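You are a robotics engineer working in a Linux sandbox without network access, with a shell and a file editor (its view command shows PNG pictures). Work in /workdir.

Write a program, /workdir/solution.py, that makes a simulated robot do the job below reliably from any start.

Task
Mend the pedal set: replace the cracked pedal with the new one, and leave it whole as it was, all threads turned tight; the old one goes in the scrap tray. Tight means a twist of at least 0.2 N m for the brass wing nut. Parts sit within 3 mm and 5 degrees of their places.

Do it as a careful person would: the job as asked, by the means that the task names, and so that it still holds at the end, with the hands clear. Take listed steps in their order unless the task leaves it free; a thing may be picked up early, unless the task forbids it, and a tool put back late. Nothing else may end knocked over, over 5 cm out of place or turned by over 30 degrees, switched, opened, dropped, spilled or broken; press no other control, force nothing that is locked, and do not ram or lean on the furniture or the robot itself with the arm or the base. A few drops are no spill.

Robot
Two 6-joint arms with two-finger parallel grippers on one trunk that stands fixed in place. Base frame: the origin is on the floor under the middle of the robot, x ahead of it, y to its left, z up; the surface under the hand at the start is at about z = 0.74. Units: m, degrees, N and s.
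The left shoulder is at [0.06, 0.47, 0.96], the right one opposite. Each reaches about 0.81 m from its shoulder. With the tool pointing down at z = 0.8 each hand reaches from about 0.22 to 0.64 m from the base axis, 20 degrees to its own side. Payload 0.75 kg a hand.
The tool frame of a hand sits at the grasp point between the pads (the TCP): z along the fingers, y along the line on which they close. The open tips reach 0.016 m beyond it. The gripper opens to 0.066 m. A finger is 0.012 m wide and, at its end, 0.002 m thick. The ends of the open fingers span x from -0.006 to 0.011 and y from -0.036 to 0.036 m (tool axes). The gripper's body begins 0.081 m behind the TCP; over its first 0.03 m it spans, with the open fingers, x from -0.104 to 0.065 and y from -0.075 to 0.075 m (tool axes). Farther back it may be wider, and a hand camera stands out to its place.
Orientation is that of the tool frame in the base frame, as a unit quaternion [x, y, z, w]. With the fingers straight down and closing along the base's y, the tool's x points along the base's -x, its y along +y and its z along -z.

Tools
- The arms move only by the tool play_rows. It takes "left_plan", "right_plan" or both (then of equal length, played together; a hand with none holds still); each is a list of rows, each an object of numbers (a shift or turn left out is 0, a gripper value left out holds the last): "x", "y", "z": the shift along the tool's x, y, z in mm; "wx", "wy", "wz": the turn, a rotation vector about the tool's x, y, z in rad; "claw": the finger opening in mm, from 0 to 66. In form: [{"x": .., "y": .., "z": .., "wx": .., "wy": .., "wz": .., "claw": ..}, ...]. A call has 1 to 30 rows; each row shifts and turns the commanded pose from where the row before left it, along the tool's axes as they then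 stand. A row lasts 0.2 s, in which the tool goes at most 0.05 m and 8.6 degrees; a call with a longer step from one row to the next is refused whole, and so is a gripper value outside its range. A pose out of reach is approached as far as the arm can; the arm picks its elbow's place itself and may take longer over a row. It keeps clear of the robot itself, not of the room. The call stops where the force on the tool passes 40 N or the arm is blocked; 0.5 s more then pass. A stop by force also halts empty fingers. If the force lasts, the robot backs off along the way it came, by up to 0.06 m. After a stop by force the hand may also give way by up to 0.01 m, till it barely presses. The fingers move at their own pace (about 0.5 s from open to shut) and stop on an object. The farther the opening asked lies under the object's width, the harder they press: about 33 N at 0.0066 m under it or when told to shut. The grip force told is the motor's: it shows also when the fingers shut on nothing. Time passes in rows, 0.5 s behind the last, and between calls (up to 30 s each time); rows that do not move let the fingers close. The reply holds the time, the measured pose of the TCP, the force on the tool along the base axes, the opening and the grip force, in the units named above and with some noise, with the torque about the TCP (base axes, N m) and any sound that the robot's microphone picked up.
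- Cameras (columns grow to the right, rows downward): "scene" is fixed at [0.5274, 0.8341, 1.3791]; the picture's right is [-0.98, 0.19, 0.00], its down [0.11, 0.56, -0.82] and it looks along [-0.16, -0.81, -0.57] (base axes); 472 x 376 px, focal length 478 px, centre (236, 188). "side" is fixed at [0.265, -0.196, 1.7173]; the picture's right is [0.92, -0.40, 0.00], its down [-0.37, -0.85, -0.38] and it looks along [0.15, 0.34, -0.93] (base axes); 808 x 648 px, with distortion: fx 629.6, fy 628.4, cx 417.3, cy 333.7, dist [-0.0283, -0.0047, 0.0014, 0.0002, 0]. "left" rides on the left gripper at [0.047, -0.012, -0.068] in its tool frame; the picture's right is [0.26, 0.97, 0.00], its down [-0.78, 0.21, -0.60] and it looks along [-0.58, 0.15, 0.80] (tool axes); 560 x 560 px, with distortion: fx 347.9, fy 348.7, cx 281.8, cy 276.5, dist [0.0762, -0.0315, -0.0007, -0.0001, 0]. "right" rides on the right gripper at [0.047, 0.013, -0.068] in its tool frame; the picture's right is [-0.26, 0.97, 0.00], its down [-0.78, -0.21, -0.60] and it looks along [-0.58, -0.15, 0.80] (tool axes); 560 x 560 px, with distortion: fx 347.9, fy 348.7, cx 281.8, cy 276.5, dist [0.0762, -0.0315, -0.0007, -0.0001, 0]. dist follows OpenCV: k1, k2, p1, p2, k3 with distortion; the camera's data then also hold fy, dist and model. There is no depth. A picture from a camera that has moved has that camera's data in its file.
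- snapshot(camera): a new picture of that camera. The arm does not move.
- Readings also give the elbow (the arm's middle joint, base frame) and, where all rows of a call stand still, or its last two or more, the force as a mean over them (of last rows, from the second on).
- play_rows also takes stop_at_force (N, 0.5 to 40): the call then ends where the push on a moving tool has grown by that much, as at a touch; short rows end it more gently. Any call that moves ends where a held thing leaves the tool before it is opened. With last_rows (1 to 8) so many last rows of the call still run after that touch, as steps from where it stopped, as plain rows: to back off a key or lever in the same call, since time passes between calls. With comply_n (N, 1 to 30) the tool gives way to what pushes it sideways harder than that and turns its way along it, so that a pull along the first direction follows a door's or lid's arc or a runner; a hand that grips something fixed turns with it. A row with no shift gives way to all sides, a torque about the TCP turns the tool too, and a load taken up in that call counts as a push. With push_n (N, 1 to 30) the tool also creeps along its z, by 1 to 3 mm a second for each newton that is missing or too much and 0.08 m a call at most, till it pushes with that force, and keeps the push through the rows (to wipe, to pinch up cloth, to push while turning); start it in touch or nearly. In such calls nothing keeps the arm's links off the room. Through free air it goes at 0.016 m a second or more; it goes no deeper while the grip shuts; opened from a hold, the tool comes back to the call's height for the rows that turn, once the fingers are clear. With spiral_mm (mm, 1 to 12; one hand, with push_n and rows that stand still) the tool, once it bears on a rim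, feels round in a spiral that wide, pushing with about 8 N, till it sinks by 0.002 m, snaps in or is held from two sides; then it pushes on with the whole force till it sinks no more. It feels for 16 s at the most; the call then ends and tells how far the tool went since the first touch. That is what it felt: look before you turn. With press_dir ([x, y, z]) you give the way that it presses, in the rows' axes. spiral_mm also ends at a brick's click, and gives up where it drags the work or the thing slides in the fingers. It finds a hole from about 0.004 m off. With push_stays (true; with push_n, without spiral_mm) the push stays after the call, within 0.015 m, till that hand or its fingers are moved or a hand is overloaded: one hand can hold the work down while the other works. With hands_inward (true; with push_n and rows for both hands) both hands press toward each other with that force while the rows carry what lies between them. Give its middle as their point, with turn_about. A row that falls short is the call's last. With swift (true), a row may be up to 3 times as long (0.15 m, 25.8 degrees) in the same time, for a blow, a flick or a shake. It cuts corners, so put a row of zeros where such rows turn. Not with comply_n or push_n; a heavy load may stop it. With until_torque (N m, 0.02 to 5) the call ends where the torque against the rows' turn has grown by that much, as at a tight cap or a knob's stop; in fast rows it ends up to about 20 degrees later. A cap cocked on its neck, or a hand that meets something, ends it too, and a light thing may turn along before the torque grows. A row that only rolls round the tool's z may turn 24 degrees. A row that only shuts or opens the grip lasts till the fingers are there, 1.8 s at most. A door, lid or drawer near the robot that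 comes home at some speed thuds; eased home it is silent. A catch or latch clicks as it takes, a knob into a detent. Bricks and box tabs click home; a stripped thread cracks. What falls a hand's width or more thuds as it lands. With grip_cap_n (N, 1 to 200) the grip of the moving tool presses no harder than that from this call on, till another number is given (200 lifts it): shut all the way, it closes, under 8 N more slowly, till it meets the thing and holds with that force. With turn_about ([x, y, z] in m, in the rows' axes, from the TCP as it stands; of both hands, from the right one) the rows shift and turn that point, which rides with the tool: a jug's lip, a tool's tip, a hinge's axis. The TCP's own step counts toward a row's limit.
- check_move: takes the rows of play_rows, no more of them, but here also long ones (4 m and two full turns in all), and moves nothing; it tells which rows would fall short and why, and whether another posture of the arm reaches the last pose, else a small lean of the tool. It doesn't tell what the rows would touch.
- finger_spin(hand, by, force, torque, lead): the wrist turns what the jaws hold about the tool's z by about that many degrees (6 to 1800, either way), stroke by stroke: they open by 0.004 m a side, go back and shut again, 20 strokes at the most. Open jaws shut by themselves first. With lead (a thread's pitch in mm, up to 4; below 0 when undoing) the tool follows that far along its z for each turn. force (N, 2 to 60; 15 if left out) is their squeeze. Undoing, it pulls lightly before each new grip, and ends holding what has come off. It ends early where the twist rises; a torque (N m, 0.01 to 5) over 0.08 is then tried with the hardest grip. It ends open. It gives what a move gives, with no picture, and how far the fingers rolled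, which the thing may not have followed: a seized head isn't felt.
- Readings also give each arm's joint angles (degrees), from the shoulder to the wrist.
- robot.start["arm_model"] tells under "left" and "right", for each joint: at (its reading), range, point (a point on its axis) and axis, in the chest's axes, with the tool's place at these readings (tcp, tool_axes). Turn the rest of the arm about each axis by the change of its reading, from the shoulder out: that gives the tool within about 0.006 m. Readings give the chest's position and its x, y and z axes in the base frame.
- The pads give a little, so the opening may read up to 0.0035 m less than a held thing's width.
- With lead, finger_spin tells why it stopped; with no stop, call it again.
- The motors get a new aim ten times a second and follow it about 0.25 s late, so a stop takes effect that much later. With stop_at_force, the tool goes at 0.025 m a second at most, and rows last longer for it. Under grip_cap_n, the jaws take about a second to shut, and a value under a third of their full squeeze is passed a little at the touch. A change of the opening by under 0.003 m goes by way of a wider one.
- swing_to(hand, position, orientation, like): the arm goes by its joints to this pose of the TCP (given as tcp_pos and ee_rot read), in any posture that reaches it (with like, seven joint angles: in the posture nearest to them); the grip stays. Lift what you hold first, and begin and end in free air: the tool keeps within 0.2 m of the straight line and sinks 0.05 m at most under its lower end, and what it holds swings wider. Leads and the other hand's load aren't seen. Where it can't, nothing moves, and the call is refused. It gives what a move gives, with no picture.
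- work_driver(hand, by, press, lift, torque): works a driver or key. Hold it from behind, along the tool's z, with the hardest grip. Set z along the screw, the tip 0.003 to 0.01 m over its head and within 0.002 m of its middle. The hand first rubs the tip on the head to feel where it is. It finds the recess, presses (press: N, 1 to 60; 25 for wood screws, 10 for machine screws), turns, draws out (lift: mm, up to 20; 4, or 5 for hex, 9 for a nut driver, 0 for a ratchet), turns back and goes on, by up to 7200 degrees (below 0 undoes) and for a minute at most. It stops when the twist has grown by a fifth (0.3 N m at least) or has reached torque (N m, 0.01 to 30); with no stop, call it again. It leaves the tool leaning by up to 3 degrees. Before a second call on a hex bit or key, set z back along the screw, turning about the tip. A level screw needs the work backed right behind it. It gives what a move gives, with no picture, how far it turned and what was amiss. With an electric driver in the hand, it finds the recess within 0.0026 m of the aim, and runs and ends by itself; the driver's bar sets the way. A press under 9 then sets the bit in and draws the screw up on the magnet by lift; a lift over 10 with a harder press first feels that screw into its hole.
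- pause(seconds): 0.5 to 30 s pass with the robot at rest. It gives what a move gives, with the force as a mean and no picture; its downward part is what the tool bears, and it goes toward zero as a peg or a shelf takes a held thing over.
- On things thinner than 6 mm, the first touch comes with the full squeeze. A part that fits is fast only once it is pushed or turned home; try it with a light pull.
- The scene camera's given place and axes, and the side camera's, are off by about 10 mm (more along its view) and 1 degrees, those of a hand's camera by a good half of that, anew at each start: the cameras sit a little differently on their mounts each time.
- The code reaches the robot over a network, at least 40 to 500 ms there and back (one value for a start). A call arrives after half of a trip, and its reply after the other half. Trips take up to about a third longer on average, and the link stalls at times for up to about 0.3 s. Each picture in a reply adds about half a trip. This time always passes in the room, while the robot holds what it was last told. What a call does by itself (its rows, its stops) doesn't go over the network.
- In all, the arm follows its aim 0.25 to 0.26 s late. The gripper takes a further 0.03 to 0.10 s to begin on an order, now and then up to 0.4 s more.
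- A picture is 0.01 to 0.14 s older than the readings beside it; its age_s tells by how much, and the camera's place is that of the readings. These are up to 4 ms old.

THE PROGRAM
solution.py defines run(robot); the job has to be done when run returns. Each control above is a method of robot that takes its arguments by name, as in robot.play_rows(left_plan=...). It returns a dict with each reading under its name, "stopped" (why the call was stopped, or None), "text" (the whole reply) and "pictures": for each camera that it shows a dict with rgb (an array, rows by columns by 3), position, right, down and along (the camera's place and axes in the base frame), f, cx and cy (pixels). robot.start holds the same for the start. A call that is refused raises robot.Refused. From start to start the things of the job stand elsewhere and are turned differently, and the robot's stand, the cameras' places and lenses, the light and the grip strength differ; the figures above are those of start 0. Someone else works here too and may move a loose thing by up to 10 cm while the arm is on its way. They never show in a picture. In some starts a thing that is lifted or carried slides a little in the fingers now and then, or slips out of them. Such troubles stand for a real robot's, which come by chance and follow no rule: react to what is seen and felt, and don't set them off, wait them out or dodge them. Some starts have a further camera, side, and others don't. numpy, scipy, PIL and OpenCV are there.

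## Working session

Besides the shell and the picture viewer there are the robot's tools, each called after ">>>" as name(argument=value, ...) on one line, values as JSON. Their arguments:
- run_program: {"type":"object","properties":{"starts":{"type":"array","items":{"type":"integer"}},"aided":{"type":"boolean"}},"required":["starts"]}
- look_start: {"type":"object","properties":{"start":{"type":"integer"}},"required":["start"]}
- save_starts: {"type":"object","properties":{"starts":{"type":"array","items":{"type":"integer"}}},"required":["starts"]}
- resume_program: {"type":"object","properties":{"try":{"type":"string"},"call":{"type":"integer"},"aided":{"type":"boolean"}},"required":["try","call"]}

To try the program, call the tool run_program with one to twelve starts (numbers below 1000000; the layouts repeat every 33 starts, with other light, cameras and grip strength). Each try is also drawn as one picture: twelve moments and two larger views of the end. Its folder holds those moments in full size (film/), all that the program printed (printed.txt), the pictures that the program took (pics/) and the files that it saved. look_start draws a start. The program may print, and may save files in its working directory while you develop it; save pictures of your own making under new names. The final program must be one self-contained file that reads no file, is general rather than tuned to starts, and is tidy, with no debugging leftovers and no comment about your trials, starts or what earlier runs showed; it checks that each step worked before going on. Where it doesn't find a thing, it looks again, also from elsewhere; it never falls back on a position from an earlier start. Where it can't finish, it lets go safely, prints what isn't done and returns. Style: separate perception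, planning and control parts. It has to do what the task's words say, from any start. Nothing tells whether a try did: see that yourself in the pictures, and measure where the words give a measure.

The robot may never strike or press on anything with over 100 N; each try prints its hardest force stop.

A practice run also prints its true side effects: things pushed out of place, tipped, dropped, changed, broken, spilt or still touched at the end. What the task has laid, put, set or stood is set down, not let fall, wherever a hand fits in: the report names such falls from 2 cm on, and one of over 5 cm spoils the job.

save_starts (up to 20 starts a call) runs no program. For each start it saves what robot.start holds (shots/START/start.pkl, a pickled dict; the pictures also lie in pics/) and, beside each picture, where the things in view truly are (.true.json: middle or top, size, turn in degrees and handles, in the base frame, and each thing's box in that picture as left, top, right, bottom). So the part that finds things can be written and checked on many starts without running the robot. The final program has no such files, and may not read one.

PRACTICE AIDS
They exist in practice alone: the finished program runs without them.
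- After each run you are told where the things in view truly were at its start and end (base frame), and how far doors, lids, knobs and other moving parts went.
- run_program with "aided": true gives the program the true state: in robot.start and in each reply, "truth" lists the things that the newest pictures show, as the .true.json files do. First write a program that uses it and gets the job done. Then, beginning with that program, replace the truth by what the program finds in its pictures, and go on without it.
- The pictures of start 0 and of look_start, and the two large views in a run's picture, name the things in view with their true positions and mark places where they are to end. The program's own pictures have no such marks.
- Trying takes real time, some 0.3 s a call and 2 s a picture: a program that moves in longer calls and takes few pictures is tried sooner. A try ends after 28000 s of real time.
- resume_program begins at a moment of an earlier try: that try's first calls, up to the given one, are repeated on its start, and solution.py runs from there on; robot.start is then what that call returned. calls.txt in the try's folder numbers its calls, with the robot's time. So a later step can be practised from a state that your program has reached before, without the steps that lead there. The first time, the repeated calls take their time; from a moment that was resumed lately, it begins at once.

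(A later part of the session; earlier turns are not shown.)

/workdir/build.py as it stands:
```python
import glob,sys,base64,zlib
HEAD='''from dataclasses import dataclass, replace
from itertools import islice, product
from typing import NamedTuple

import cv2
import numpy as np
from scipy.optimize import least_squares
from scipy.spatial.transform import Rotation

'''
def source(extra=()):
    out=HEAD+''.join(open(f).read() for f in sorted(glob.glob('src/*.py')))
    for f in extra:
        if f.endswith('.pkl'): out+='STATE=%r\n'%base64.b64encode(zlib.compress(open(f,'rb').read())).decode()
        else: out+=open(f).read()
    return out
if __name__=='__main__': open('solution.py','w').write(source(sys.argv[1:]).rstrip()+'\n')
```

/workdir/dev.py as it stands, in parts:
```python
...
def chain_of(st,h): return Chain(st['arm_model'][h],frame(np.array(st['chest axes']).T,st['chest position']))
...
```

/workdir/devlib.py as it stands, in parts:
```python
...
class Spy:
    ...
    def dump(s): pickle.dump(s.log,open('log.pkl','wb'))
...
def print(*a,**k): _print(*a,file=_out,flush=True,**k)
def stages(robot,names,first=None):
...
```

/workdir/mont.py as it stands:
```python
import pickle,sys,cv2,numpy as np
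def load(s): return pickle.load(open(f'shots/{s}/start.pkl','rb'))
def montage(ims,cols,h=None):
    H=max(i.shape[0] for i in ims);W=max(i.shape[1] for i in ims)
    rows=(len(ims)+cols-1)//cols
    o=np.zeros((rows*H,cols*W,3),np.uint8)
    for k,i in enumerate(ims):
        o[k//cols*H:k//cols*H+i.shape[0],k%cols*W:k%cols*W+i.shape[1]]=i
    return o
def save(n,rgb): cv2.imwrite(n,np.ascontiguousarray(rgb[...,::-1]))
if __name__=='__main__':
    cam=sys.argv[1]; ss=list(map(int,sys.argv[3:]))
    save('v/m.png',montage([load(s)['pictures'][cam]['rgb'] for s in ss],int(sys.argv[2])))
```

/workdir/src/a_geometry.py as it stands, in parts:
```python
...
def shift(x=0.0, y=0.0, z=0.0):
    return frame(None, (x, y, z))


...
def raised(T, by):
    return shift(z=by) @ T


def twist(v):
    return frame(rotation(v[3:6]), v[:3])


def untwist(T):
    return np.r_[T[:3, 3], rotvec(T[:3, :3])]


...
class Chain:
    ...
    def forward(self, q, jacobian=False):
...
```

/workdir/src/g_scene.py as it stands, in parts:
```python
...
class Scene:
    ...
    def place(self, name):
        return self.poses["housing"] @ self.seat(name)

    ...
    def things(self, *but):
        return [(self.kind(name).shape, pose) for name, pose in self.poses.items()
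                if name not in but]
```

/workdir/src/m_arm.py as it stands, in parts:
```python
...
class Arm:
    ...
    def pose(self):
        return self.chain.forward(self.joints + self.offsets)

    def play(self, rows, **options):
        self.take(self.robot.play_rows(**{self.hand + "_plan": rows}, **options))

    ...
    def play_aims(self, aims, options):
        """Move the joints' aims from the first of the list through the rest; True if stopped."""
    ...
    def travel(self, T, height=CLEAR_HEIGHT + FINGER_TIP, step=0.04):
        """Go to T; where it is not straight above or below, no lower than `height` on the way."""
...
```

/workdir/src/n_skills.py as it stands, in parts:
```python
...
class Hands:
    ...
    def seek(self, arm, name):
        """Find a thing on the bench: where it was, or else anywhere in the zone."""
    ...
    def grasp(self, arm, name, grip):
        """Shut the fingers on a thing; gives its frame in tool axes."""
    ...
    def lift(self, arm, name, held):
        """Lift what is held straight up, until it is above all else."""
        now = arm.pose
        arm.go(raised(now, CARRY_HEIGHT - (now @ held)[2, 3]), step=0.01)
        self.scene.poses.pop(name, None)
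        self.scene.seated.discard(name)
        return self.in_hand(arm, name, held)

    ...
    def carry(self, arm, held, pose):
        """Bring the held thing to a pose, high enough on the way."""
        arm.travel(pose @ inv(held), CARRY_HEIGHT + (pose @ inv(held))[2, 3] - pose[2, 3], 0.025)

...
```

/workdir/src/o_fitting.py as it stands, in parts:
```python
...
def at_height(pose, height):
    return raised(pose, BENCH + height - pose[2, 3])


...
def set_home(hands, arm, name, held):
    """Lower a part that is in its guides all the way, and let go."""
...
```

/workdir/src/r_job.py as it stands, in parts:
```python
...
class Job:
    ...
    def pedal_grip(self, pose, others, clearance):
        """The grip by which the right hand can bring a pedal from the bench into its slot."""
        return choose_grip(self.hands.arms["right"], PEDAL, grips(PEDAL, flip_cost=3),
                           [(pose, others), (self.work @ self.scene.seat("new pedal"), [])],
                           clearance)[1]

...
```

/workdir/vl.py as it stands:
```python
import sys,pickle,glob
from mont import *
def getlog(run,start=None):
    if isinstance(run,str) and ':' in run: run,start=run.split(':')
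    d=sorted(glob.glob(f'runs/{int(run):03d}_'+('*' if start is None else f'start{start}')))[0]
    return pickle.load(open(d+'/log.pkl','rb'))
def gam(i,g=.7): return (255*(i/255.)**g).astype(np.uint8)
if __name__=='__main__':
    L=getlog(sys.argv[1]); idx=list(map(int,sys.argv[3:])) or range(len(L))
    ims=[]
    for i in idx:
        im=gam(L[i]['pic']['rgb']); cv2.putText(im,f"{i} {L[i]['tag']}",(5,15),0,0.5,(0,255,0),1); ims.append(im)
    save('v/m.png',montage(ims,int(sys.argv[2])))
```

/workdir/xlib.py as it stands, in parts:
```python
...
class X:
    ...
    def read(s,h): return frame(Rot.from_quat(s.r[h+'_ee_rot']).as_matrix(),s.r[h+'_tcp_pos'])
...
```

```bash
cd /workdir && sed -n '150,260p' runs/019_start28/trace.txt | grep -v '    trim ' | cut -c1-150; cat > e.py <<'EOF'
def probe(J):
    h=J.hands; arm=h.use('right'); T=raised(J.scene.place('new pedal')@PEDAL.grip,.08)
    arm.travel(T); arm.go(raised(T,-.01),step=.003)
    def steps(j,d,n,rows=1):
        out=[]; q0=arm.joints.copy(); a=q0+arm.lag(q0)[0]
        for k in range(n):
            e=np.eye(6)[j]*rad(d); arm.play_aims([a+e*i/rows for i in range(rows+1)],{}); a=a+e; out.append(np.degrees(arm.joints-q0))
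        print('joint',j,'step',d,'rows',rows); print(np.array(out).T)
    steps(4,0,6)
    for j in (4,3): steps(j,.06,10); steps(j,-.06,10)
    steps(0,.08,12); steps(5,.1,12)
def run(robot): stages(robot,[('_p',probe)])
EOF
python3 build.py devlib.py runs/017_start28/state_apart.pkl e.py
```

```text
   trimmed [-0.89 -0.69 -3.57 -6.04  5.98  1.53]
   above [-0.89 -0.69 -0.07 -6.04  5.98  1.53]
   trimmed [-0.06 -0.09 -1.79 -4.63 -1.09  1.29]
  held bar share 0.92 n 79 [ 0.13 -0.01 -0.09 -0.14  0.37  0.06] [ 0.55  0.09  0.18 10.03  2.27  0.53]
   gate [5.68 5.52] [-0.36 -0.54 36.4  -4.65 -0.85  0.87] [-0.4 -0.2  3.6]
   down [-0.43 -0.66 25.  ] [ 0.6 -1.5  2.1]
   down [-0.17 -0.57 13.12] [ 0.7 -1.1  2.3]
   down [-0.24 -0.44  2.02] [ 0.7 -2.7  2.9]
   down [-0.13 -0.65 -0.08] [ 0.1 -0.7  9.1]
  held bar share 0.95 n 81 [ 0.45 -0.03 -0.04 -0.83  3.23 -0.25] [ 0.58  0.09  0.17 10.07  2.28  0.57]
   home [-0.64 -0.66 -0.05 -3.32 -2.61  3.79]
== covered call 693 t 894 cpu 5
 seek housing True (array([351.09,  71.16]), '-90.8', '0.94')
 seek cover True (array([407.65, 291.15]), '180.0', '0.89')
  recheck cover [-0.03 -0.16 -0.33]
  reach cover [0.36 0.75 0.28 2.14 0.45 3.06]
  width 0.0419
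  held cover share 0.91 n 85 [ 0.17 -0.07  0.49 -6.06  0.11  1.72] [0.04 0.03 0.08 1.13 0.75 0.89]
  aim held share 0.88 n 82 [ 0.02 -0.    0.03  1.56 -4.39 -0.39]
   above [ 0.19  0.95 -0.11  7.43 -1.89 -1.92]
   trimmed [ 0.39 -0.51 -4.2   5.94 -0.61 -2.22]
   above [ 0.93 -0.35 -0.51  4.59 -2.04  0.65]
   trimmed [ 0.18  0.11 -0.78  8.81  2.23  0.64]
  held cover share 0.75 n 70 [ 0.03  0.   -0.02  0.38  3.43  0.64] [0.04 0.03 0.07 0.96 1.1  0.96]
   gate [3.95 3.67] [ 1.9   0.62 26.02  9.78 -1.5   0.79] [ 0.9 -0.3 -0.9]
   down [ 0.97 -0.08 13.83] [ 1.8 -0.8  0.6]
   down [ 0.68 -0.12  2.34] [-1.7  3.2  1.1]
   down [ 0.58 -0.13  1.44] [-4.3  6.8  2. ]
  held cover share 0.75 n 70 [-0.06  0.03  0.08 -0.84 -7.22 -1.32] [0.04 0.04 0.07 1.   1.09 1.29]
   home [  0.9   -0.07   1.37  14.15 -10.6   -2.47]
CHECKPOINT covered call 732
```

>>> resume_program(try="017_start28", call=501)

```text
start 28: the program ran to its end; ended at 757 s after 72 calls; force stops 0; side effects: none; picture: runs/020_start28/film.png
truly, at the start (base frame, m): pedal housing middle [0.453, 0.217, 0.783], turned -91.0 degrees; left pedal middle [0.424, 0.284, 0.779], turned -91.0 degrees; middle pedal middle [0.423, 0.217, 0.779], turned -91.0 degrees; new pedal middle [0.381, -0.015, 0.75], turned 78.0 degrees; housing cover middle [0.453, 0.217, 0.815], turned -91.0 degrees; brass wing nut middle [0.472, 0.309, 0.822], turned -91.0 degrees; brass wing nut middle [0.47, 0.125, 0.822], turned -91.0 degrees; cracked pedal middle [0.422, 0.151, 0.779], turned -91.0 degrees; brass scrap top [0.427, -0.202, 0.744], turned -90.0 degrees; felt hammer head middle [0.339, 0.565, 0.779], turned -90.0 degrees; scrap tray middle [0.427, -0.202, 0.754], turned -90.0 degrees; hammer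 rest rail middle [0.432, 0.492, 0.748], turned -1.0 degrees; felt hammer head middle [0.339, 0.597, 0.779], turned -90.0 degrees; felt hammer head middle [0.339, 0.629, 0.779], turned -90.0 degrees; felt hammer head middle [0.339, 0.661, 0.779], turned -90.0 degrees; head rack middle [0.335, 0.645, 0.761], turned -90.0 degrees
truly, at the end (base frame, m): pedal housing middle [0.349, 0.068, 0.783], turned -91.0 degrees; left pedal middle [0.321, 0.135, 0.779], turned -91.0 degrees; middle pedal middle [0.32, 0.069, 0.779], turned -91.0 degrees; new pedal middle [0.407, -0.098, 0.75], turned 79.0 degrees; keeper bar middle [0.388, 0.399, 0.746], turned 180.0 degrees; housing cover middle [0.408, 0.287, 0.759], turned 180.0 degrees; brass wing nut middle [0.462, 0.192, 0.749], turned -23.0 degrees; brass wing nut middle [0.283, -0.125, 0.749], turned -112.0 degrees; cracked pedal middle [0.428, -0.201, 0.754], turned -90.0 degrees; brass scrap top [0.427, -0.202, 0.744], turned -90.0 degrees; felt hammer head middle [0.339, 0.565, 0.779], turned -90.0 degrees; scrap tray middle [0.427, -0.202, 0.754], turned -90.0 degrees; felt hammer head middle [0.339, 0.597, 0.779], turned -90.0 degrees; felt hammer head middle [0.339, 0.629, 0.779], turned -90.0 degrees; hammer rest rail middle [0.432, 0.492, 0.748], turned -1.0 degrees; felt hammer head middle [0.339, 0.661, 0.779], turned -90.0 degrees
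truly, parts that move: white mailer left inner wall turns from 90 (shut) to 0 (open) degrees: 0 at the start, 0 to 0 on the way, 0 at the end; white mailer left wall top turns from 90 (shut) to 0 (open) degrees: 0 at the start, 0 to 0 on the way, 0 at the end
done 573 t 757
```

```bash
cd /workdir && cat $(ls -d runs/* | tail -1)/trace.txt | cut -c1-170 | head -70
```

```text
== _p call 501 t 697 cpu 1
joint 4 step 0 rows 1
[[ 0.01 -0.   -0.   -0.01 -0.02 -0.02]
 [ 0.04  0.05  0.05  0.06  0.07  0.11]
 [-0.03 -0.05 -0.04 -0.07 -0.1  -0.16]
 [-0.05 -0.05 -0.05 -0.05 -0.05 -0.05]
 [-0.16 -0.15 -0.17 -0.14 -0.13 -0.1 ]
 [ 0.02  0.01  0.01  0.   -0.01 -0.01]]
joint 4 step 0.06 rows 1
[[ 0.   -0.01 -0.06 -0.05 -0.06 -0.07 -0.06 -0.06 -0.05 -0.06]
 [ 0.    0.12  0.18  0.25  0.27  0.23  0.23  0.24  0.3   0.3 ]
 [ 0.   -0.24 -0.12 -0.24 -0.27 -0.2  -0.18  0.12 -0.25 -0.28]
 [ 0.    0.   -0.21 -0.26 -0.26 -0.21 -0.26 -0.27 -0.16 -0.16]
 [ 0.    0.12  0.1   0.24  0.26  0.12 -0.06 -0.1   0.77  0.8 ]
 [ 0.   -0.12 -0.12 -0.1  -0.11 -0.14  0.    0.   -0.01 -0.02]]
joint 4 step -0.06 rows 1
[[ 0.   -0.04 -0.04 -0.04 -0.04 -0.04 -0.04 -0.04 -0.04  0.01]
 [-0.   -0.03  0.    0.06  0.07  0.07  0.11  0.11  0.13  0.24]
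 [ 0.   -0.2  -0.26 -0.31 -0.3  -0.3  -0.36 -0.36 -0.4  -0.18]
 [-0.    0.05  0.05 -0.1  -0.1  -0.1  -0.1  -0.1  -0.1  -0.21]
 [-0.    0.12  0.16 -0.06 -0.08 -0.08 -0.06 -0.06 -0.04 -0.93]
 [ 0.   -0.05 -0.05 -0.13 -0.13 -0.13 -0.14 -0.14 -0.13  0.07]]
joint 3 step 0.06 rows 1
[[-0.04 -0.07 -0.07 -0.07 -0.04 -0.02 -0.02 -0.02 -0.04 -0.03]
 [-0.09 -0.09 -0.11 -0.11 -0.09 -0.04 -0.04 -0.03 -0.12  0.01]
 [ 0.37  0.36  0.4   0.4   0.4   0.3   0.3   0.27  0.44  0.17]
 [-0.    0.27  0.27  0.27  0.21  0.37  0.37  0.37  0.42  0.47]
 [-0.28 -0.27 -0.29 -0.29 -0.21  0.04  0.04  0.07 -0.11  0.44]
 [-0.03 -0.25 -0.25 -0.25 -0.2  -0.11 -0.11 -0.12 -0.15 -0.15]]
joint 3 step -0.06 rows 1
[[-0.01 -0.02 -0.03 -0.03 -0.04 -0.06 -0.09 -0.09 -0.08 -0.08]
 [-0.07 -0.07 -0.05 -0.03  0.    0.03 -0.05 -0.03  0.01  0.01]
 [ 0.12  0.09  0.   -0.08 -0.14 -0.23 -0.09 -0.13 -0.22 -0.23]
 [ 0.05  0.05  0.05  0.05  0.05  0.    0.05  0.05  0.    0.  ]
 [-0.15 -0.12 -0.05  0.01  0.04  0.2   0.03  0.05  0.21  0.22]
 [-0.03 -0.04 -0.04 -0.04 -0.05 -0.06 -0.11 -0.1  -0.08 -0.08]]
joint 0 step 0.08 rows 1
[[-0.   -0.01 -0.01  0.05  0.05  0.07  0.24  0.25  0.37  0.38  0.49  0.62]
 [ 0.03 -0.03 -0.   -0.05  0.03  0.08  0.12  0.11  0.01 -0.01 -0.02  0.12]
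 [-0.06  0.09  0.02  0.11 -0.05 -0.26 -0.45 -0.42 -0.23 -0.17 -0.08 -0.37]
 [ 0.   -0.1  -0.1  -0.26 -0.26 -0.21 -0.32 -0.32 -0.37 -0.37 -0.37 -0.43]
 [ 0.03 -0.1  -0.07 -0.06  0.02  0.08 -0.08 -0.1  -0.35 -0.38 -0.47 -0.21]
 [-0.   -0.1  -0.1  -0.    0.    0.01 -0.03 -0.02 -0.   -0.1  -0.1   0.04]]
joint 5 step 0.1 rows 1
[[ 0.    0.01  0.02  0.02  0.02  0.01  0.02  0.02  0.16  0.16  0.12  0.17]
 [-0.03 -0.06 -0.06 -0.09 -0.09 -0.01 -0.02 -0.02 -0.02 -0.02 -0.01 -0.05]
 [ 0.07  0.44  0.47  0.54  0.54  0.44  0.45  0.45  0.46  0.46  0.4   0.46]
 [-0.    0.05  0.05  0.05  0.05  0.05  0.05  0.05 -0.22 -0.22 -0.11 -0.22]
 [-0.04 -0.23 -0.25 -0.3  -0.3  -0.02 -0.02 -0.02 -0.01 -0.01  0.08  0.  ]
 [ 0.    0.    0.01  0.01  0.01  0.    0.01  0.01  0.68  0.68  0.61  0.68]]
```

```bash
cd /workdir
cat > e.py <<'EOF'
def trial(h,arm,n,held,offs):
    gate=GATES[KINDS[n]][0][0]; S=h.scene
    h.carry(arm,held,at_height(S.place(n),gate+.02)); held=aim(h,arm,n,held)
    for o in offs:
        goal=S.place(n)@shift(*np.array(o)*1e-3); rel=lambda:untwist(inv(S.place(n))@arm.pose@held)*1e3
        arm.go(at_height(goal,gate+.003)@inv(held),within=.0012,step=.005); print('off',o,'above',rel()); t=arm.robot.last['t']
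        arm.play([{}],push_n=6,spiral_mm=5); print('  end',rel(),arm.force,'%.0fs'%(arm.robot.last['t']-t),arm.stopped is not None)
        if o is offs[-1]: break
        arm.go(raised(arm.pose,BENCH+gate+.02-(arm.pose@held)[2,3]),step=.005); print('  up',rel()); held=aim(h,arm,n,held)
    set_home(h,arm,n,held)
def pedal(J):
    h=J.hands; arm=h.use('right'); n='new pedal'
    h.seek(arm,n); g=J.pedal_grip(J.scene.poses[n],J.scene.things(n),.001)
    trial(h,arm,n,h.lift(arm,n,h.grasp(arm,n,g)),[(1.2,0),(-2.5,1),(2,-2.5),(0,0)])
def part(n):
    def f(J):
        h=J.hands; hand,g,spot=J.spots[n]; arm=h.use(hand); h.seek(arm,'housing'); h.seek(arm,n)
        trial(h,arm,n,h.lift(arm,n,h.grasp(arm,n,g)),[(2,0),(-1,2.5),(0,0)])
    return f
def run(robot): stages(robot,[('_pedal',pedal),('_bar',part('bar')),('covered',part('cover'))])
EOF
python3 build.py devlib.py runs/017_start28/state_apart.pkl e.py
```

```text
(no output)
```

>>> resume_program(try="017_start28", call=501)

```text
start 28: the program ran to its end; ended at 877 s after 92 calls; force stops 0; side effects: sostenuto pedal is still touched; pedal keeper is still touched; picture: runs/021_start28/film.png
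truly, at the start (base frame, m): pedal housing middle [0.453, 0.217, 0.783], turned -91.0 degrees; left pedal middle [0.424, 0.284, 0.779], turned -91.0 degrees; middle pedal middle [0.423, 0.217, 0.779], turned -91.0 degrees; new pedal middle [0.381, -0.015, 0.75], turned 78.0 degrees; housing cover middle [0.453, 0.217, 0.815], turned -91.0 degrees; brass wing nut middle [0.472, 0.309, 0.822], turned -91.0 degrees; brass wing nut middle [0.47, 0.125, 0.822], turned -91.0 degrees; cracked pedal middle [0.422, 0.151, 0.779], turned -91.0 degrees; brass scrap top [0.427, -0.202, 0.744], turned -90.0 degrees; felt hammer head middle [0.339, 0.565, 0.779], turned -90.0 degrees; scrap tray middle [0.427, -0.202, 0.754], turned -90.0 degrees; hammer rest rail middle [0.432, 0.492, 0.748], turned -1.0 degrees; felt hammer head middle [0.339, 0.597, 0.779], turned -90.0 degrees; felt hammer head middle [0.339, 0.629, 0.779], turned -90.0 degrees; felt hammer head middle [0.339, 0.661, 0.779], turned -90.0 degrees; head rack middle [0.335, 0.645, 0.761], turned -90.0 degrees
truly, at the end (base frame, m): pedal housing middle [0.352, 0.072, 0.783], turned -90.0 degrees; left pedal middle [0.322, 0.138, 0.779], turned -90.0 degrees; middle pedal middle [0.323, 0.072, 0.779], turned -90.0 degrees; new pedal middle [0.322, 0.005, 0.779], turned -90.0 degrees; keeper bar middle [0.371, 0.074, 0.812], turned -89.0 degrees; housing cover middle [0.408, 0.287, 0.759], turned 180.0 degrees; brass wing nut middle [0.462, 0.192, 0.749], turned -23.0 degrees; brass wing nut middle [0.283, -0.125, 0.749], turned -112.0 degrees; cracked pedal middle [0.428, -0.201, 0.754], turned -90.0 degrees; brass scrap top [0.427, -0.202, 0.744], turned -90.0 degrees; white mailer left front ear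 middle [0.268, -0.464, 0.741], turned to -0.0 degrees (shut 90.0, open 0.0); white mailer left outer wall middle [0.355, -0.457, 0.741], turned to -0.0 degrees (shut 90.0, open 0.0); white mailer left wall top middle [0.355, -0.425, 0.741], turned to 0.0 degrees (shut 90.0, open 0.0); white mailer left inner wall middle [0.355, -0.393, 0.741], turned to 0.0 degrees (shut 90.0, open 0.0); scrap tray middle [0.427, -0.202, 0.754], turned -90.0 degrees; white mailer front wall middle [0.267, -0.58, 0.741], turned to 0.0 degrees (shut 90.0, open 0.0)
truly, parts that move: white mailer left inner wall turns from 90 (shut) to 0 (open) degrees: 0 at the start, 0 to 0 on the way, 0 at the end; white mailer left wall top turns from 90 (shut) to 0 (open) degrees: 0 at the start, 0 to 0 on the way, 0 at the end; white mailer left outer wall turns from 90 (shut) to 0 (open) degrees: -0 at the start, -0 to -0 on the way, -0 at the end; white mailer left front ear turns from 90 (shut) to 0 (open) degrees: -0 at the start, -0 to -0 on the way, -0 at the end; white mailer front wall turns from 90 (shut) to 0 (open) degrees: 0 at the start, 0 to 0 on the way, 0 at the end
FAILED _bar 593 Stuck('the bar slipped out')
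```

```bash
cd /workdir && cat $(ls -d runs/* | tail -1)/trace.txt | cut -c1-330 | head -90
```

```text
== _pedal call 501 t 697 cpu 1
 seek new pedal True (array([373.35, -99.4 ]), '79.8', '0.73')
  recheck new pedal [ 0.86  0.42 -1.74]
  reach new pedal [-0.89 -0.06 -0.25  2.55  5.12  2.83]
  width 0.0157
  held new pedal share 0.66 n 53 [-0.   -0.23 -0.21 -1.86 -8.55  1.69] [0.11 0.1  0.2  6.41 1.68 0.91]
  aim held share 0.74 n 60 [-0.38  0.23 -0.45 -2.79  2.76 -1.8 ]
  aim track share 0.83 n 83 [-0.19 -0.31 -1.86] [0.34 0.34 1.37]
off (1.2, 0) above [ 1.68  0.54 27.02  0.86 -5.08  0.3 ]
  [528] the right tool went since the first touch: [-0.0079, 0.0001, -0.0145] stopped in row 1 (right hand): it sank and bears again, or is held from two sides; the commanded pose is now the measured one
  end [ -1.06  -2.36   0.34   5.58  16.65 -13.95] [1.4 0.5 0.1] 12s True
  up [ 2.13 -5.39 36.09 -7.09 -7.   -9.54]
  aim held share 0.77 n 62 [-0.25  0.01 -0.44  5.33  2.39  4.21]
  aim track share 0.79 n 56 [ 0.66 -0.5  -5.96] [0.35 0.34 1.47]
off (-2.5, 1) above [-3.01  0.95 30.16 -4.66  4.4  -1.29]
  [533] the right tool went since the first touch: [-0.0041, -0.0057, -0.0136] stopped in row 1 (right hand): it sank and bears again, or is held from two sides; the commanded pose is now the measured one
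  end [ 0.74 -1.17 14.34  3.74 22.24  8.38] [-0.2 -0.7 -0.5] 8s True
  up [ 3.51 -4.82 36.12 -6.74  0.44  8.64]
  aim held share 0.81 n 66 [-0.28 -0.19  1.12  4.53 37.23 -6.37]
  aim track share 0.84 n 56 [0.35 0.07 0.26] [0.34 0.34 1.46]
off (2, -2.5) above [ 2.18 -1.66 29.39  2.06  1.76 -1.66]
  [538] the right tool went since the first touch: [-0.0019, 0.0001, -0.0052] stopped in row 1 (right hand): it sank and bears again, or is held from two sides; the commanded pose is now the measured one
  end [-2.06 -1.74  3.44  6.36 11.56 -4.07] [-1.3 -3.1 -0.6] 6s True
  up [ 1.44 -4.57 35.21  2.03 -4.28  0.49]
  aim held share 0.77 n 59 [-0.13  0.04  0.01  0.25 64.54  0.3 ]
  aim track share 0.81 n 56 [-0.28  0.03 -0.63] [0.35 0.34 1.49]
off (0, 0) above [-0.3  -0.08 29.4   1.87 -0.34 -1.73]
  [546] the right tool went since the first touch: [-0.0039, -0.0043, -0.027] stopped in row 1 (right hand): it sank and bears again, or is held from two sides; the commanded pose is now the measured one
  end [-0.36 -1.97  0.24 22.64 45.28 -4.49] [ 0.1  0.7 -0.2] 10s True
  held new pedal share 0.72 n 57 [ -0.3    0.19  -1.19  -7.03 -15.48   0.26] [0.05 0.08 0.15 5.91 1.41 1.04]
   home [-0.01 -2.46  1.12  7.18 38.29 -3.35]
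== _bar call 549 t 788 cpu 3
 seek housing True (array([351.99,  70.48]), '-91.3', '0.80')
 seek bar True (array([386.91, 403.43]), '180.0', '1.00')
  recheck bar [0.22 0.15 0.88]
  reach bar [-0.16  0.67 -0.04 -4.25  5.43  3.38]
  width 0.0227
  held bar share 0.91 n 77 [-0.23  0.03  0.52 -2.03 -5.55  2.26] [ 0.56  0.08  0.18 10.08  2.27  0.58]
  aim held share 0.98 n 83 [-0.15 -0.05 -0.15  1.73  2.54  0.49]
  aim track share 0.90 n 62 [-0.14 -0.75  0.84] [0.34 0.36 1.45]
off (2, 0) above [ 2.61 -0.07 45.22 -4.65  3.96  1.64]
  [572] the left tool went since the first touch: [-0.0017, 0.0022, -0.0128] stopped in row 1 (left hand): it sank and bears again, or is held from two sides; the commanded pose is now the measured one
  end [ 1.43 -1.82 28.7  -4.85 -2.19 17.15] [-1.5  1.2 -0.3] 11s True
  up [ -1.42  -6.53  42.43 -25.96  21.75  18.7 ]
  aim held share 0.44 n 37 [ 0.15 -0.1   1.55 -8.21 23.5  16.19]
  aim track share 0.92 n 66 [-4.79 -2.63 -3.12] [0.32 0.35 1.39]
off (-1, 2.5) above [-2.46  3.   45.72 -3.89  3.56  3.02]
  [580] the left tool went since the first touch: [0.0002, -0.0006, -0.0342] stopped in row 1 (left hand): it sank and bears again, or is held from two sides; the commanded pose is now the measured one
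  end [ 0.57 13.16 -1.42 12.04 17.19 -4.87] [-1.6  1.9 -0.9] 8s True
  up [-0.03 13.36 57.95  6.31 25.41 -3.51]
  aim held share 0.89 n 75 [   1.2    -0.11   -1.65   -3.75 -122.56  -38.98]
  aim track share 0.38 n 24 [ 1.31 -0.83  9.2 ] [0.39 0.44 3.16]
off (0, 0) above [-1.76  0.19 43.57 -5.33  4.95  3.17]
  [588] the left tool went since the first touch: [0.0004, 0.0009, -0.006] stopped in row 1 (left hand): it sank and bears again, or is held from two sides; the commanded pose is now the measured one
  end [ -0.13   2.96  29.02  18.84 -21.56  -1.21] [-1.6  2.2 -0.1] 7s True
   down [-0.44  3.49 25.81] [-1.1  2.7 14.5]
   down [-0.57  4.47 23.14] [-7.3  9.8 24.8]
   down [ 2.38  6.2  12.61] [-2.   3.3 24.2]
   down [4.16 7.51 1.12] [-3.4  2.6 24.8]
   down [4.06 7.5  0.22] [-4.9  5.9 26.4]
Traceback (most recent call last):
  File "solution.py", line 1854, in stages
    print('==',name,'call',R.n,'t %.0f'%R.last['t'],'cpu %.0f'%time.process_time()); R.tag=name; f(J)
                                                                                                 ~^^^
  File "solution.py", line 1878, in f
    trial(h,arm,n,h.lift(arm,n,h.grasp(arm,n,g)),[(2,0),(-1,2.5),(0,0)])
    ~~~~~^^^^^^^^^^^^^^^^^^^^^^^^^^^^^^^^^^^^^^^^^^^^^^^^^^^^^^^^^^^^^^^
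  File "solution.py", line 1870, in trial
    set_home(h,arm,n,held)
    ~~~~~~~~^^^^^^^^^^^^^^
  File "solution.py", line 1582, in set_home
    held = hands.in_hand(arm, name, held)
  File "solution.py", line 1471, in in_hand
    raise Stuck(f"the {name} slipped out")
<run_path>.Stuck: the bar slipped out
```

```bash
cd /workdir
cat > e.py <<'EOF'
def probe(J):
    h=J.hands; arm=h.use('right'); T=raised(J.scene.place('new pedal')@PEDAL.grip,.08)
    arm.travel(T); arm.go(raised(T,-.01),step=.003); D=[]
    def steps(row,n,rows=1):
        for k in range(n):
            arm.play([row]*rows); r=arm.robot.last; D.append((row,rows,arm.read.copy(),arm.joints.copy(),r['right_joint angles'],arm.force,arm.torque))
    steps({'z':0.},4); steps({'y':.3},16); steps({'y':-.3},24); steps({'z':.5},14); steps({'z':.5},6,4); steps({'wx':.001},14); steps({'wz':.002},14)
    pickle.dump(D,open('probe.pkl','wb'))
def run(robot): stages(robot,[('_p',probe)])
EOF
python3 build.py devlib.py runs/017_start28/state_apart.pkl e.py
```

```text
(no output)
```

>>> resume_program(try="017_start28", call=501)

```text
start 28: the program ran to its end; ended at 777 s after 94 calls; force stops 0; side effects: none; picture: runs/022_start28/film.png
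truly, at the start (base frame, m): pedal housing middle [0.453, 0.217, 0.783], turned -91.0 degrees; left pedal middle [0.424, 0.284, 0.779], turned -91.0 degrees; middle pedal middle [0.423, 0.217, 0.779], turned -91.0 degrees; new pedal middle [0.381, -0.015, 0.75], turned 78.0 degrees; housing cover middle [0.453, 0.217, 0.815], turned -91.0 degrees; brass wing nut middle [0.472, 0.309, 0.822], turned -91.0 degrees; brass wing nut middle [0.47, 0.125, 0.822], turned -91.0 degrees; cracked pedal middle [0.422, 0.151, 0.779], turned -91.0 degrees; brass scrap top [0.427, -0.202, 0.744], turned -90.0 degrees; felt hammer head middle [0.339, 0.565, 0.779], turned -90.0 degrees; scrap tray middle [0.427, -0.202, 0.754], turned -90.0 degrees; hammer rest rail middle [0.432, 0.492, 0.748], turned -1.0 degrees; felt hammer head middle [0.339, 0.597, 0.779], turned -90.0 degrees; felt hammer head middle [0.339, 0.629, 0.779], turned -90.0 degrees; felt hammer head middle [0.339, 0.661, 0.779], turned -90.0 degrees; head rack middle [0.335, 0.645, 0.761], turned -90.0 degrees
truly, at the end (base frame, m): pedal housing middle [0.349, 0.068, 0.783], turned -91.0 degrees; left pedal middle [0.321, 0.135, 0.779], turned -91.0 degrees; middle pedal middle [0.32, 0.069, 0.779], turned -91.0 degrees; new pedal middle [0.407, -0.098, 0.75], turned 79.0 degrees; keeper bar middle [0.388, 0.399, 0.746], turned 180.0 degrees; housing cover middle [0.408, 0.287, 0.759], turned 180.0 degrees; brass wing nut middle [0.462, 0.192, 0.749], turned -23.0 degrees; brass wing nut middle [0.283, -0.125, 0.749], turned -112.0 degrees; cracked pedal middle [0.428, -0.201, 0.754], turned -90.0 degrees; brass scrap top [0.427, -0.202, 0.744], turned -90.0 degrees; felt hammer head middle [0.339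, 0.565, 0.779], turned -90.0 degrees; scrap tray middle [0.427, -0.202, 0.754], turned -90.0 degrees; felt hammer head middle [0.339, 0.597, 0.779], turned -90.0 degrees; felt hammer head middle [0.339, 0.629, 0.779], turned -90.0 degrees; hammer rest rail middle [0.432, 0.492, 0.748], turned -1.0 degrees; felt hammer head middle [0.339, 0.661, 0.779], turned -90.0 degrees
truly, parts that move: white mailer left inner wall turns from 90 (shut) to 0 (open) degrees: 0 at the start, 0 to 0 on the way, 0 at the end; white mailer left wall top turns from 90 (shut) to 0 (open) degrees: 0 at the start, 0 to 0 on the way, 0 at the end
done 595 t 776
```

```bash
cd /workdir && cat > t19.py <<'EOF'
from dev import *
D=pickle.load(open(sorted(glob.glob('runs/*/probe.pkl'))[-1],'rb')); C=chain_of(load(28),'right'); np.set_printoptions(precision=1,floatmode='fixed',formatter={'float':lambda v:'%5.1f'%v})
cmd=np.eye(4)
for row,n,T,q,ja,F,M in D:
    v=np.array([row.get(k,0) for k in ROW_KEYS])*[1e-3,1e-3,1e-3,1,1,1]; cmd=cmd@twist(v*n); J=C.forward(q,True)[1]
    print(list(row)[0],'%5.1f'%(untwist(cmd)[ROW_KEYS.index(list(row)[0])]*1e3),untwist(inv(D[0][2])@T)*1e3,np.array(ja)[[0,1,3,4,5,6]]-np.array(D[0][4])[[0,1,3,4,5,6]],J.T@np.r_[F,M])
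EOF
python3 t19.py | sed 's/  */ /g'
```

```text
z 0.0 [ 0.0 0.0 0.0 0.0 0.0 0.0] [ 0.0 0.0 0.0 0.0 0.0 0.0] [ 0.2 0.7 3.5 0.2 3.0 0.1]
z 0.0 [ 0.1 -0.1 0.0 0.0 0.0 0.0] [ 0.0 0.0 0.0 0.0 0.0 0.0] [ 0.2 1.6 3.8 0.2 2.8 0.1]
z 0.0 [ 0.2 -0.1 0.0 0.0 0.0 0.0] [ 0.0 0.0 -0.1 0.0 0.0 0.0] [ -0.3 0.9 3.3 0.0 2.6 0.1]
z 0.0 [ 0.3 -0.2 0.0 0.0 0.0 0.0] [ 0.0 0.1 -0.1 0.0 0.0 0.0] [ -0.1 1.1 3.2 0.1 2.5 0.2]
y 0.3 [ 0.3 -0.2 -0.2 2.0 -0.1 0.0] [ 0.0 0.1 -0.1 0.0 0.0 0.0] [ -0.0 1.2 3.5 0.1 2.6 0.2]
y 0.6 [ 0.8 -0.7 -0.2 4.1 1.8 0.0] [ 0.0 0.1 -0.1 0.0 -0.1 -0.1] [ 0.4 -0.2 0.7 0.3 0.8 0.1]
y 0.9 [ 1.0 -0.5 -0.1 4.1 1.8 0.0] [ -0.1 0.1 -0.1 0.0 -0.2 -0.1] [ 0.3 0.4 2.1 0.2 1.8 0.1]
y 1.2 [ 1.1 -0.5 0.0 4.1 1.8 0.0] [ -0.1 0.1 -0.1 0.0 -0.2 -0.1] [ 0.3 -0.1 1.7 0.2 1.7 0.1]
y 1.5 [ 2.1 -0.9 0.2 6.1 3.8 2.0] [ -0.1 0.1 -0.1 0.0 -0.3 -0.2] [ 0.4 -1.7 -1.3 0.3 -0.3 0.1]
y 1.8 [ 2.5 -0.6 0.4 6.1 3.8 2.0] [ -0.2 0.1 -0.1 0.0 -0.3 -0.2] [ 0.4 -0.9 -1.1 0.3 -0.6 0.2]
y 2.1 [ 2.6 -0.5 0.5 6.1 3.8 2.0] [ -0.2 0.1 -0.1 0.0 -0.3 -0.2] [ 0.6 -1.5 -1.6 0.3 -0.7 0.1]
y 2.4 [ 2.7 0.1 1.1 6.1 1.8 2.0] [ -0.2 0.1 0.0 0.0 -0.4 -0.3] [ -0.1 -1.1 -1.8 0.1 -1.1 0.1]
y 2.7 [ 2.1 1.0 3.0 2.1 1.9 2.0] [ -0.2 0.1 0.4 0.0 -0.6 -0.3] [ 0.1 -1.3 -2.5 0.1 -1.6 0.1]
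y 3.0 [ 2.2 1.1 3.0 2.1 1.9 2.0] [ -0.2 0.1 0.4 0.0 -0.6 -0.3] [ -0.7 -1.2 -1.8 -0.2 -1.1 0.1]
y 3.3 [ 2.2 1.2 3.1 2.1 1.9 2.0] [ -0.2 0.1 0.4 0.0 -0.6 -0.3] [ 0.0 -1.3 -2.0 0.1 -1.3 0.1]
y 3.6 [ 2.2 1.2 3.2 2.0 -0.1 0.0] [ -0.2 0.1 0.4 0.0 -0.6 -0.3] [ 0.0 -0.9 -1.7 0.1 -1.2 0.1]
y 3.9 [ 1.7 2.6 5.2 -4.0 0.2 -0.0] [ -0.3 0.1 0.9 0.0 -0.7 -0.3] [ 0.3 -1.3 -3.0 0.2 -2.1 0.1]
y 4.2 [ 1.6 2.7 5.4 -4.0 0.2 -0.0] [ -0.3 0.1 0.9 -0.1 -0.8 -0.3] [ -0.3 0.2 -0.7 0.0 -0.7 0.1]
y 4.5 [ 1.8 2.8 5.4 -4.0 0.2 -0.0] [ -0.3 0.1 0.9 -0.1 -0.8 -0.3] [ -0.1 -0.5 -1.3 0.0 -1.0 0.1]
y 4.8 [ 1.2 3.5 6.7 -6.1 -1.8 -0.0] [ -0.3 0.1 1.1 -0.1 -0.9 -0.3] [ -0.0 -1.0 -3.1 0.1 -2.4 0.1]
y 4.5 [ 1.2 3.6 6.7 -6.1 -1.8 -0.0] [ -0.3 0.1 1.2 -0.1 -0.9 -0.3] [ 0.4 -0.4 -2.1 0.2 -1.7 0.1]
y 4.2 [ 1.3 3.7 6.7 -6.1 -1.8 -0.0] [ -0.3 0.1 1.2 -0.1 -0.9 -0.3] [ 0.4 -0.9 -2.4 0.3 -1.7 0.1]
y 3.9 [ 1.2 3.9 6.6 -6.1 -1.8 -0.0] [ -0.3 0.1 1.2 -0.1 -0.8 -0.3] [ 0.1 0.8 1.0 0.1 0.5 0.1]
y 3.6 [ 1.2 3.9 6.6 -6.1 -1.8 -0.0] [ -0.3 0.1 1.2 -0.1 -0.8 -0.3] [ 0.2 -0.1 -0.8 0.1 -0.7 0.1]
y 3.3 [ 1.3 3.9 6.5 -6.1 -1.8 -0.0] [ -0.3 0.1 1.2 -0.1 -0.8 -0.3] [ 0.1 -0.2 -0.9 0.1 -0.7 0.1]
y 3.0 [ 1.4 3.8 6.5 -6.1 -1.8 -0.0] [ -0.3 0.1 1.2 -0.1 -0.9 -0.3] [ 0.1 -0.0 -0.8 0.1 -0.7 0.0]
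y 2.7 [ 1.5 3.9 5.6 -8.1 -3.7 -0.0] [ -0.3 0.1 1.0 -0.1 -0.6 -0.3] [ 0.4 2.2 3.4 0.3 2.0 0.1]
y 2.4 [ 1.6 3.7 5.4 -6.1 -1.8 -0.0] [ -0.3 0.1 1.0 -0.1 -0.6 -0.3] [ -0.1 1.1 2.1 0.1 1.4 0.1]
y 2.1 [ 1.7 3.8 5.3 -8.1 -1.7 -0.0] [ -0.3 0.1 1.0 -0.1 -0.6 -0.3] [ -0.3 1.9 3.0 -0.0 1.8 0.1]
y 1.8 [ 2.2 2.9 3.8 -4.1 -1.8 2.0] [ -0.3 0.1 0.7 -0.1 -0.4 -0.3] [ 0.2 1.6 3.3 0.1 2.2 0.1]
y 1.5 [ 2.2 2.9 3.5 -4.1 -1.8 2.0] [ -0.3 0.1 0.6 -0.1 -0.4 -0.3] [ 0.3 1.9 3.6 0.2 2.3 0.0]
y 1.2 [ 2.3 2.8 3.4 -4.1 -1.8 2.0] [ -0.3 0.1 0.6 -0.1 -0.4 -0.3] [ 0.0 1.3 3.0 0.1 2.1 0.1]
y 0.9 [ 2.9 1.7 1.5 0.0 0.0 0.0] [ -0.3 0.1 0.2 -0.1 -0.2 -0.3] [ 0.0 1.8 4.1 0.1 2.8 0.1]
y 0.6 [ 2.9 1.6 1.4 0.0 0.0 0.0] [ -0.3 0.1 0.2 -0.1 -0.2 -0.3] [ 0.0 1.8 4.0 0.1 2.8 0.1]
y 0.3 [ 3.2 1.1 0.8 2.1 1.9 0.0] [ -0.3 0.1 0.0 -0.1 -0.2 -0.3] [ -0.4 1.7 4.2 -0.1 3.0 0.0]
y 0.0 [ 3.2 1.0 0.8 2.1 1.9 0.0] [ -0.3 0.1 0.0 -0.1 -0.1 -0.3] [ 0.2 1.1 3.7 0.1 2.9 -0.0]
y -0.3 [ 3.5 0.1 0.1 2.1 1.9 0.0] [ -0.3 0.2 -0.4 -0.1 0.1 -0.3] [ 0.1 1.9 4.2 0.1 2.9 0.0]
y -0.6 [ 3.6 0.0 0.1 2.1 1.9 0.0] [ -0.3 0.2 -0.4 -0.1 0.1 -0.3] [ -0.5 1.6 4.4 -0.1 3.3 0.0]
y -0.9 [ 3.9 -0.4 0.3 2.1 1.9 0.0] [ -0.3 0.4 -0.7 -0.1 0.2 -0.3] [ -0.1 1.3 4.1 0.0 3.1 0.0]
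y -1.2 [ 3.8 -0.6 1.5 0.0 0.0 0.0] [ -0.3 0.6 -0.8 -0.1 0.2 -0.3] [ 0.1 1.4 4.0 0.1 3.1 -0.1]
y -1.5 [ 4.1 -1.0 0.8 2.1 1.9 0.0] [ -0.3 0.7 -1.1 -0.1 0.3 -0.3] [ -0.5 1.9 4.5 -0.1 3.2 0.0]
y -1.8 [ 4.1 -1.1 0.8 2.1 1.9 0.0] [ -0.3 0.7 -1.1 -0.1 0.3 -0.3] [ -0.4 1.1 3.8 -0.1 2.9 0.0]
y -2.1 [ 4.2 -1.1 0.8 2.1 1.9 0.0] [ -0.3 0.7 -1.1 -0.1 0.4 -0.3] [ -0.5 1.3 3.9 -0.1 3.0 0.0]
y -2.4 [ 4.3 -1.6 0.1 2.1 1.9 0.0] [ -0.3 0.8 -1.4 -0.1 0.6 -0.3] [ 0.5 2.0 4.3 0.2 3.0 -0.0]
z 0.5 [ 4.6 -2.3 0.1 6.1 3.8 0.0] [ -0.3 0.8 -1.4 -0.1 0.4 -0.3] [ -0.5 -0.5 0.5 -0.2 0.8 -0.0]
z 1.0 [ 4.5 -2.3 0.2 6.1 3.8 0.0] [ -0.3 0.8 -1.4 -0.1 0.4 -0.3] [ -0.0 -0.4 0.8 0.0 1.0 0.0]
z 1.5 [ 4.5 -2.2 0.3 4.1 3.8 0.0] [ -0.3 0.8 -1.4 -0.1 0.4 -0.3] [ 0.6 -0.7 0.8 0.3 1.1 0.1]
z 2.0 [ 5.1 -3.0 0.6 6.1 3.8 0.0] [ -0.3 0.8 -1.4 -0.1 0.2 -0.3] [ -0.1 -1.3 -0.5 -0.0 0.2 -0.0]
z 2.5 [ 5.1 -2.9 0.8 6.1 3.8 0.0] [ -0.3 0.8 -1.4 -0.1 0.2 -0.3] [ 0.1 -1.3 -0.2 0.0 0.5 -0.0]
z 3.0 [ 4.9 -2.9 1.3 6.1 3.8 0.0] [ -0.3 0.9 -1.4 -0.1 0.2 -0.3] [ 0.1 -0.5 1.4 0.0 1.6 -0.0]
z 3.5 [ 5.0 -3.3 1.8 6.1 3.8 0.0] [ -0.3 0.9 -1.4 -0.1 0.0 -0.3] [ -0.1 -1.2 0.6 -0.0 1.2 -0.0]
z 4.0 [ 4.8 -2.9 2.9 6.1 3.8 0.0] [ -0.3 1.1 -1.4 -0.1 0.0 -0.3] [ -0.2 0.1 1.6 -0.0 1.5 0.0]
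z 4.5 [ 4.8 -2.9 3.0 6.1 3.8 0.0] [ -0.3 1.1 -1.4 -0.1 0.0 -0.3] [ 0.4 -0.0 1.6 0.2 1.6 0.0]
z 5.0 [ 5.2 -3.6 3.1 8.2 5.7 0.0] [ -0.3 1.1 -1.4 -0.1 -0.2 -0.3] [ -0.4 -0.7 0.3 -0.1 0.6 -0.0]
z 5.5 [ 5.1 -3.6 3.2 8.2 5.7 0.0] [ -0.3 1.1 -1.4 -0.1 -0.2 -0.3] [ -0.2 -0.7 0.3 -0.0 0.7 -0.0]
z 6.0 [ 5.1 -3.6 3.4 8.2 5.7 0.0] [ -0.3 1.1 -1.4 -0.1 -0.2 -0.3] [ -0.2 -0.5 0.6 -0.0 0.9 0.0]
z 6.5 [ 4.9 -3.3 5.0 4.1 3.8 0.0] [ -0.3 1.3 -1.4 -0.1 -0.2 -0.3] [ 0.3 0.3 2.1 0.1 1.8 -0.0]
z 7.0 [ 5.0 -3.7 5.5 8.2 5.7 0.0] [ -0.3 1.3 -1.3 -0.1 -0.4 -0.3] [ -0.1 -1.9 -1.9 -0.1 -0.9 -0.0]
z 9.0 [ 5.1 -4.0 6.0 10.2 5.6 0.0] [ -0.3 1.3 -1.3 -0.1 -0.6 -0.3] [ 0.2 -1.3 -1.1 0.1 -0.4 0.0]
z 11.0 [ 5.0 -3.9 7.7 10.2 5.6 0.0] [ -0.3 1.3 -1.0 -0.1 -1.0 -0.3] [ -0.2 -1.8 -0.9 -0.1 0.1 -0.0]
z 13.0 [ 4.6 -3.2 11.5 6.1 3.8 0.0] [ -0.3 1.7 -1.0 -0.1 -1.0 -0.3] [ -0.0 -0.3 1.9 0.0 1.9 0.0]
z 15.0 [ 5.0 -3.8 12.7 8.2 5.7 0.0] [ -0.3 1.7 -0.8 -0.1 -1.5 -0.3] [ 0.1 -1.2 -0.8 0.0 -0.1 -0.1]
z 17.0 [ 5.0 -4.0 13.5 10.2 5.6 0.0] [ -0.3 1.8 -0.7 -0.1 -1.7 -0.3] [ -0.3 -1.3 -0.1 -0.1 0.5 -0.0]
z 19.0 [ 5.2 -4.3 16.4 8.2 5.7 0.0] [ -0.3 2.1 -0.7 -0.1 -1.9 -0.3] [ -0.0 -1.2 -0.1 -0.0 0.6 0.0]
wx 1.0 [ 5.1 -4.2 16.6 8.2 5.7 0.0] [ -0.3 2.1 -0.7 -0.1 -2.0 -0.3] [ 0.4 -0.9 0.2 0.1 0.7 -0.0]
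wx 2.0 [ 5.1 -4.1 16.8 8.2 5.7 0.0] [ -0.3 2.1 -0.7 -0.1 -2.0 -0.3] [ 0.2 -1.6 -1.2 0.1 -0.3 -0.1]
wx 3.0 [ 5.0 -4.1 16.9 8.2 5.7 0.0] [ -0.3 2.1 -0.7 -0.1 -2.0 -0.3] [ 0.1 -1.3 -1.0 -0.0 -0.2 -0.1]
wx 4.0 [ 4.9 -3.8 17.2 8.2 5.7 0.0] [ -0.3 2.1 -0.7 -0.1 -2.0 -0.3] [ -0.2 -0.7 -0.3 -0.0 0.1 -0.0]
wx 5.0 [ 4.0 -3.3 21.4 10.1 1.6 0.1] [ -0.3 2.1 0.1 0.1 -2.8 -0.3] [ -0.1 -1.6 -2.4 -0.1 -1.4 0.0]
wx 6.0 [ 4.0 -3.2 21.5 10.1 1.6 0.1] [ -0.3 2.1 0.2 0.1 -2.8 -0.3] [ -0.2 -1.8 -2.6 -0.1 -1.4 0.0]
wx 7.0 [ 3.9 -3.1 21.6 10.1 1.6 0.1] [ -0.3 2.1 0.2 0.1 -2.8 -0.3] [ 0.2 -1.1 -1.9 -0.0 -1.2 -0.0]
wx 8.0 [ 3.9 -3.0 21.6 8.1 1.7 0.0] [ -0.3 2.1 0.2 0.1 -2.8 -0.3] [ -0.2 -1.1 -2.0 -0.1 -1.3 0.0]
wx 9.0 [ 3.9 -3.0 21.7 8.1 1.7 0.0] [ -0.3 2.1 0.2 0.1 -2.8 -0.3] [ 0.6 -1.1 -1.8 0.2 -1.1 0.0]
wx 10.0 [ 3.8 -2.9 21.8 8.1 1.7 0.0] [ -0.3 2.1 0.2 0.1 -2.9 -0.3] [ 0.1 -1.5 -1.9 -0.0 -1.0 -0.0]
wx 11.0 [ 3.6 -2.8 22.0 8.1 1.7 0.0] [ -0.3 2.1 0.3 0.1 -2.9 -0.3] [ 0.2 -1.4 -2.6 0.0 -1.7 0.0]
wx 12.0 [ 3.6 -2.7 22.1 8.1 1.7 0.0] [ -0.3 2.1 0.3 0.1 -2.9 -0.3] [ 0.2 -1.1 -2.5 -0.0 -1.7 -0.0]
wx 13.0 [ 3.6 -2.7 22.2 8.1 1.7 0.0] [ -0.3 2.1 0.3 0.1 -2.9 -0.3] [ 0.3 -0.8 -0.2 0.0 0.2 -0.1]
wx 14.0 [ 2.5 -3.0 25.0 14.0 -0.5 2.1] [ -0.3 2.1 0.9 0.4 -3.7 -0.3] [ 0.1 -1.5 -3.3 0.1 -2.2 0.1]
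wz 2.0 [ 2.5 -3.0 25.0 14.0 -0.5 2.1] [ -0.3 2.1 0.9 0.4 -3.7 -0.3] [ 0.3 -0.7 -2.7 0.1 -2.1 0.0]
wz 4.0 [ 2.5 -2.9 25.1 14.0 -0.5 2.1] [ -0.3 2.1 1.0 0.4 -3.7 -0.3] [ 0.3 -0.9 -2.6 0.1 -1.9 0.1]
wz 6.0 [ 2.5 -2.8 25.1 14.0 -0.5 2.1] [ -0.3 2.1 1.0 0.4 -3.7 -0.3] [ 0.1 -0.1 -0.8 0.0 -0.8 0.1]
wz 8.0 [ 2.5 -2.8 25.0 14.0 -0.5 2.1] [ -0.3 2.1 1.0 0.4 -3.7 -0.3] [ 0.3 0.3 -0.6 0.1 -0.7 0.1]
wz 10.0 [ 2.5 -2.8 25.0 14.0 -0.5 2.1] [ -0.3 2.1 1.0 0.4 -3.7 -0.3] [ 0.1 0.1 -0.7 -0.0 -0.7 0.0]
wz 12.0 [ 2.7 -1.6 25.3 8.0 -0.3 6.0] [ -0.3 2.1 1.0 0.3 -3.4 -0.1] [ -0.0 1.4 1.6 -0.0 0.8 -0.1]
wz 14.0 [ 2.7 -1.6 25.2 8.0 -0.3 6.0] [ -0.3 2.1 1.0 0.3 -3.4 -0.1] [ -0.1 1.2 1.6 -0.0 0.8 -0.1]
wz 16.0 [ 2.8 -1.7 25.2 8.0 -0.3 6.0] [ -0.3 2.1 1.0 0.3 -3.4 -0.1] [ 0.2 0.7 1.3 0.1 0.8 -0.1]
wz 18.0 [ 1.8 -2.4 24.8 9.8 -4.3 8.1] [ -0.3 2.1 0.9 0.6 -3.4 -0.1] [ -0.2 -0.0 -0.7 -0.2 -0.6 -0.1]
wz 20.0 [ 1.8 -2.4 24.7 9.7 -6.3 8.1] [ -0.3 2.1 0.9 0.6 -3.4 -0.1] [ 0.1 -0.2 -0.7 -0.1 -0.5 -0.1]
wz 22.0 [ 2.4 -2.9 24.6 13.8 -4.5 8.1] [ -0.3 2.1 0.9 0.6 -3.6 -0.1] [ -0.4 -0.9 -2.3 -0.2 -1.6 -0.1]
wz 24.0 [ 2.6 -2.0 24.7 9.8 -2.3 18.1] [ -0.3 2.1 1.0 0.4 -3.5 0.6] [ 0.5 1.3 1.7 0.1 0.9 -0.1]
wz 26.0 [ 2.7 -2.0 24.7 9.8 -2.3 20.1] [ -0.3 2.1 0.9 0.4 -3.5 0.6] [ -0.1 0.8 1.3 -0.1 0.7 -0.1]
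wz 28.0 [ 2.6 -2.1 24.6 9.8 -2.3 20.1] [ -0.3 2.1 0.9 0.4 -3.5 0.6] [ -0.3 0.5 1.0 -0.1 0.6 -0.1]
```

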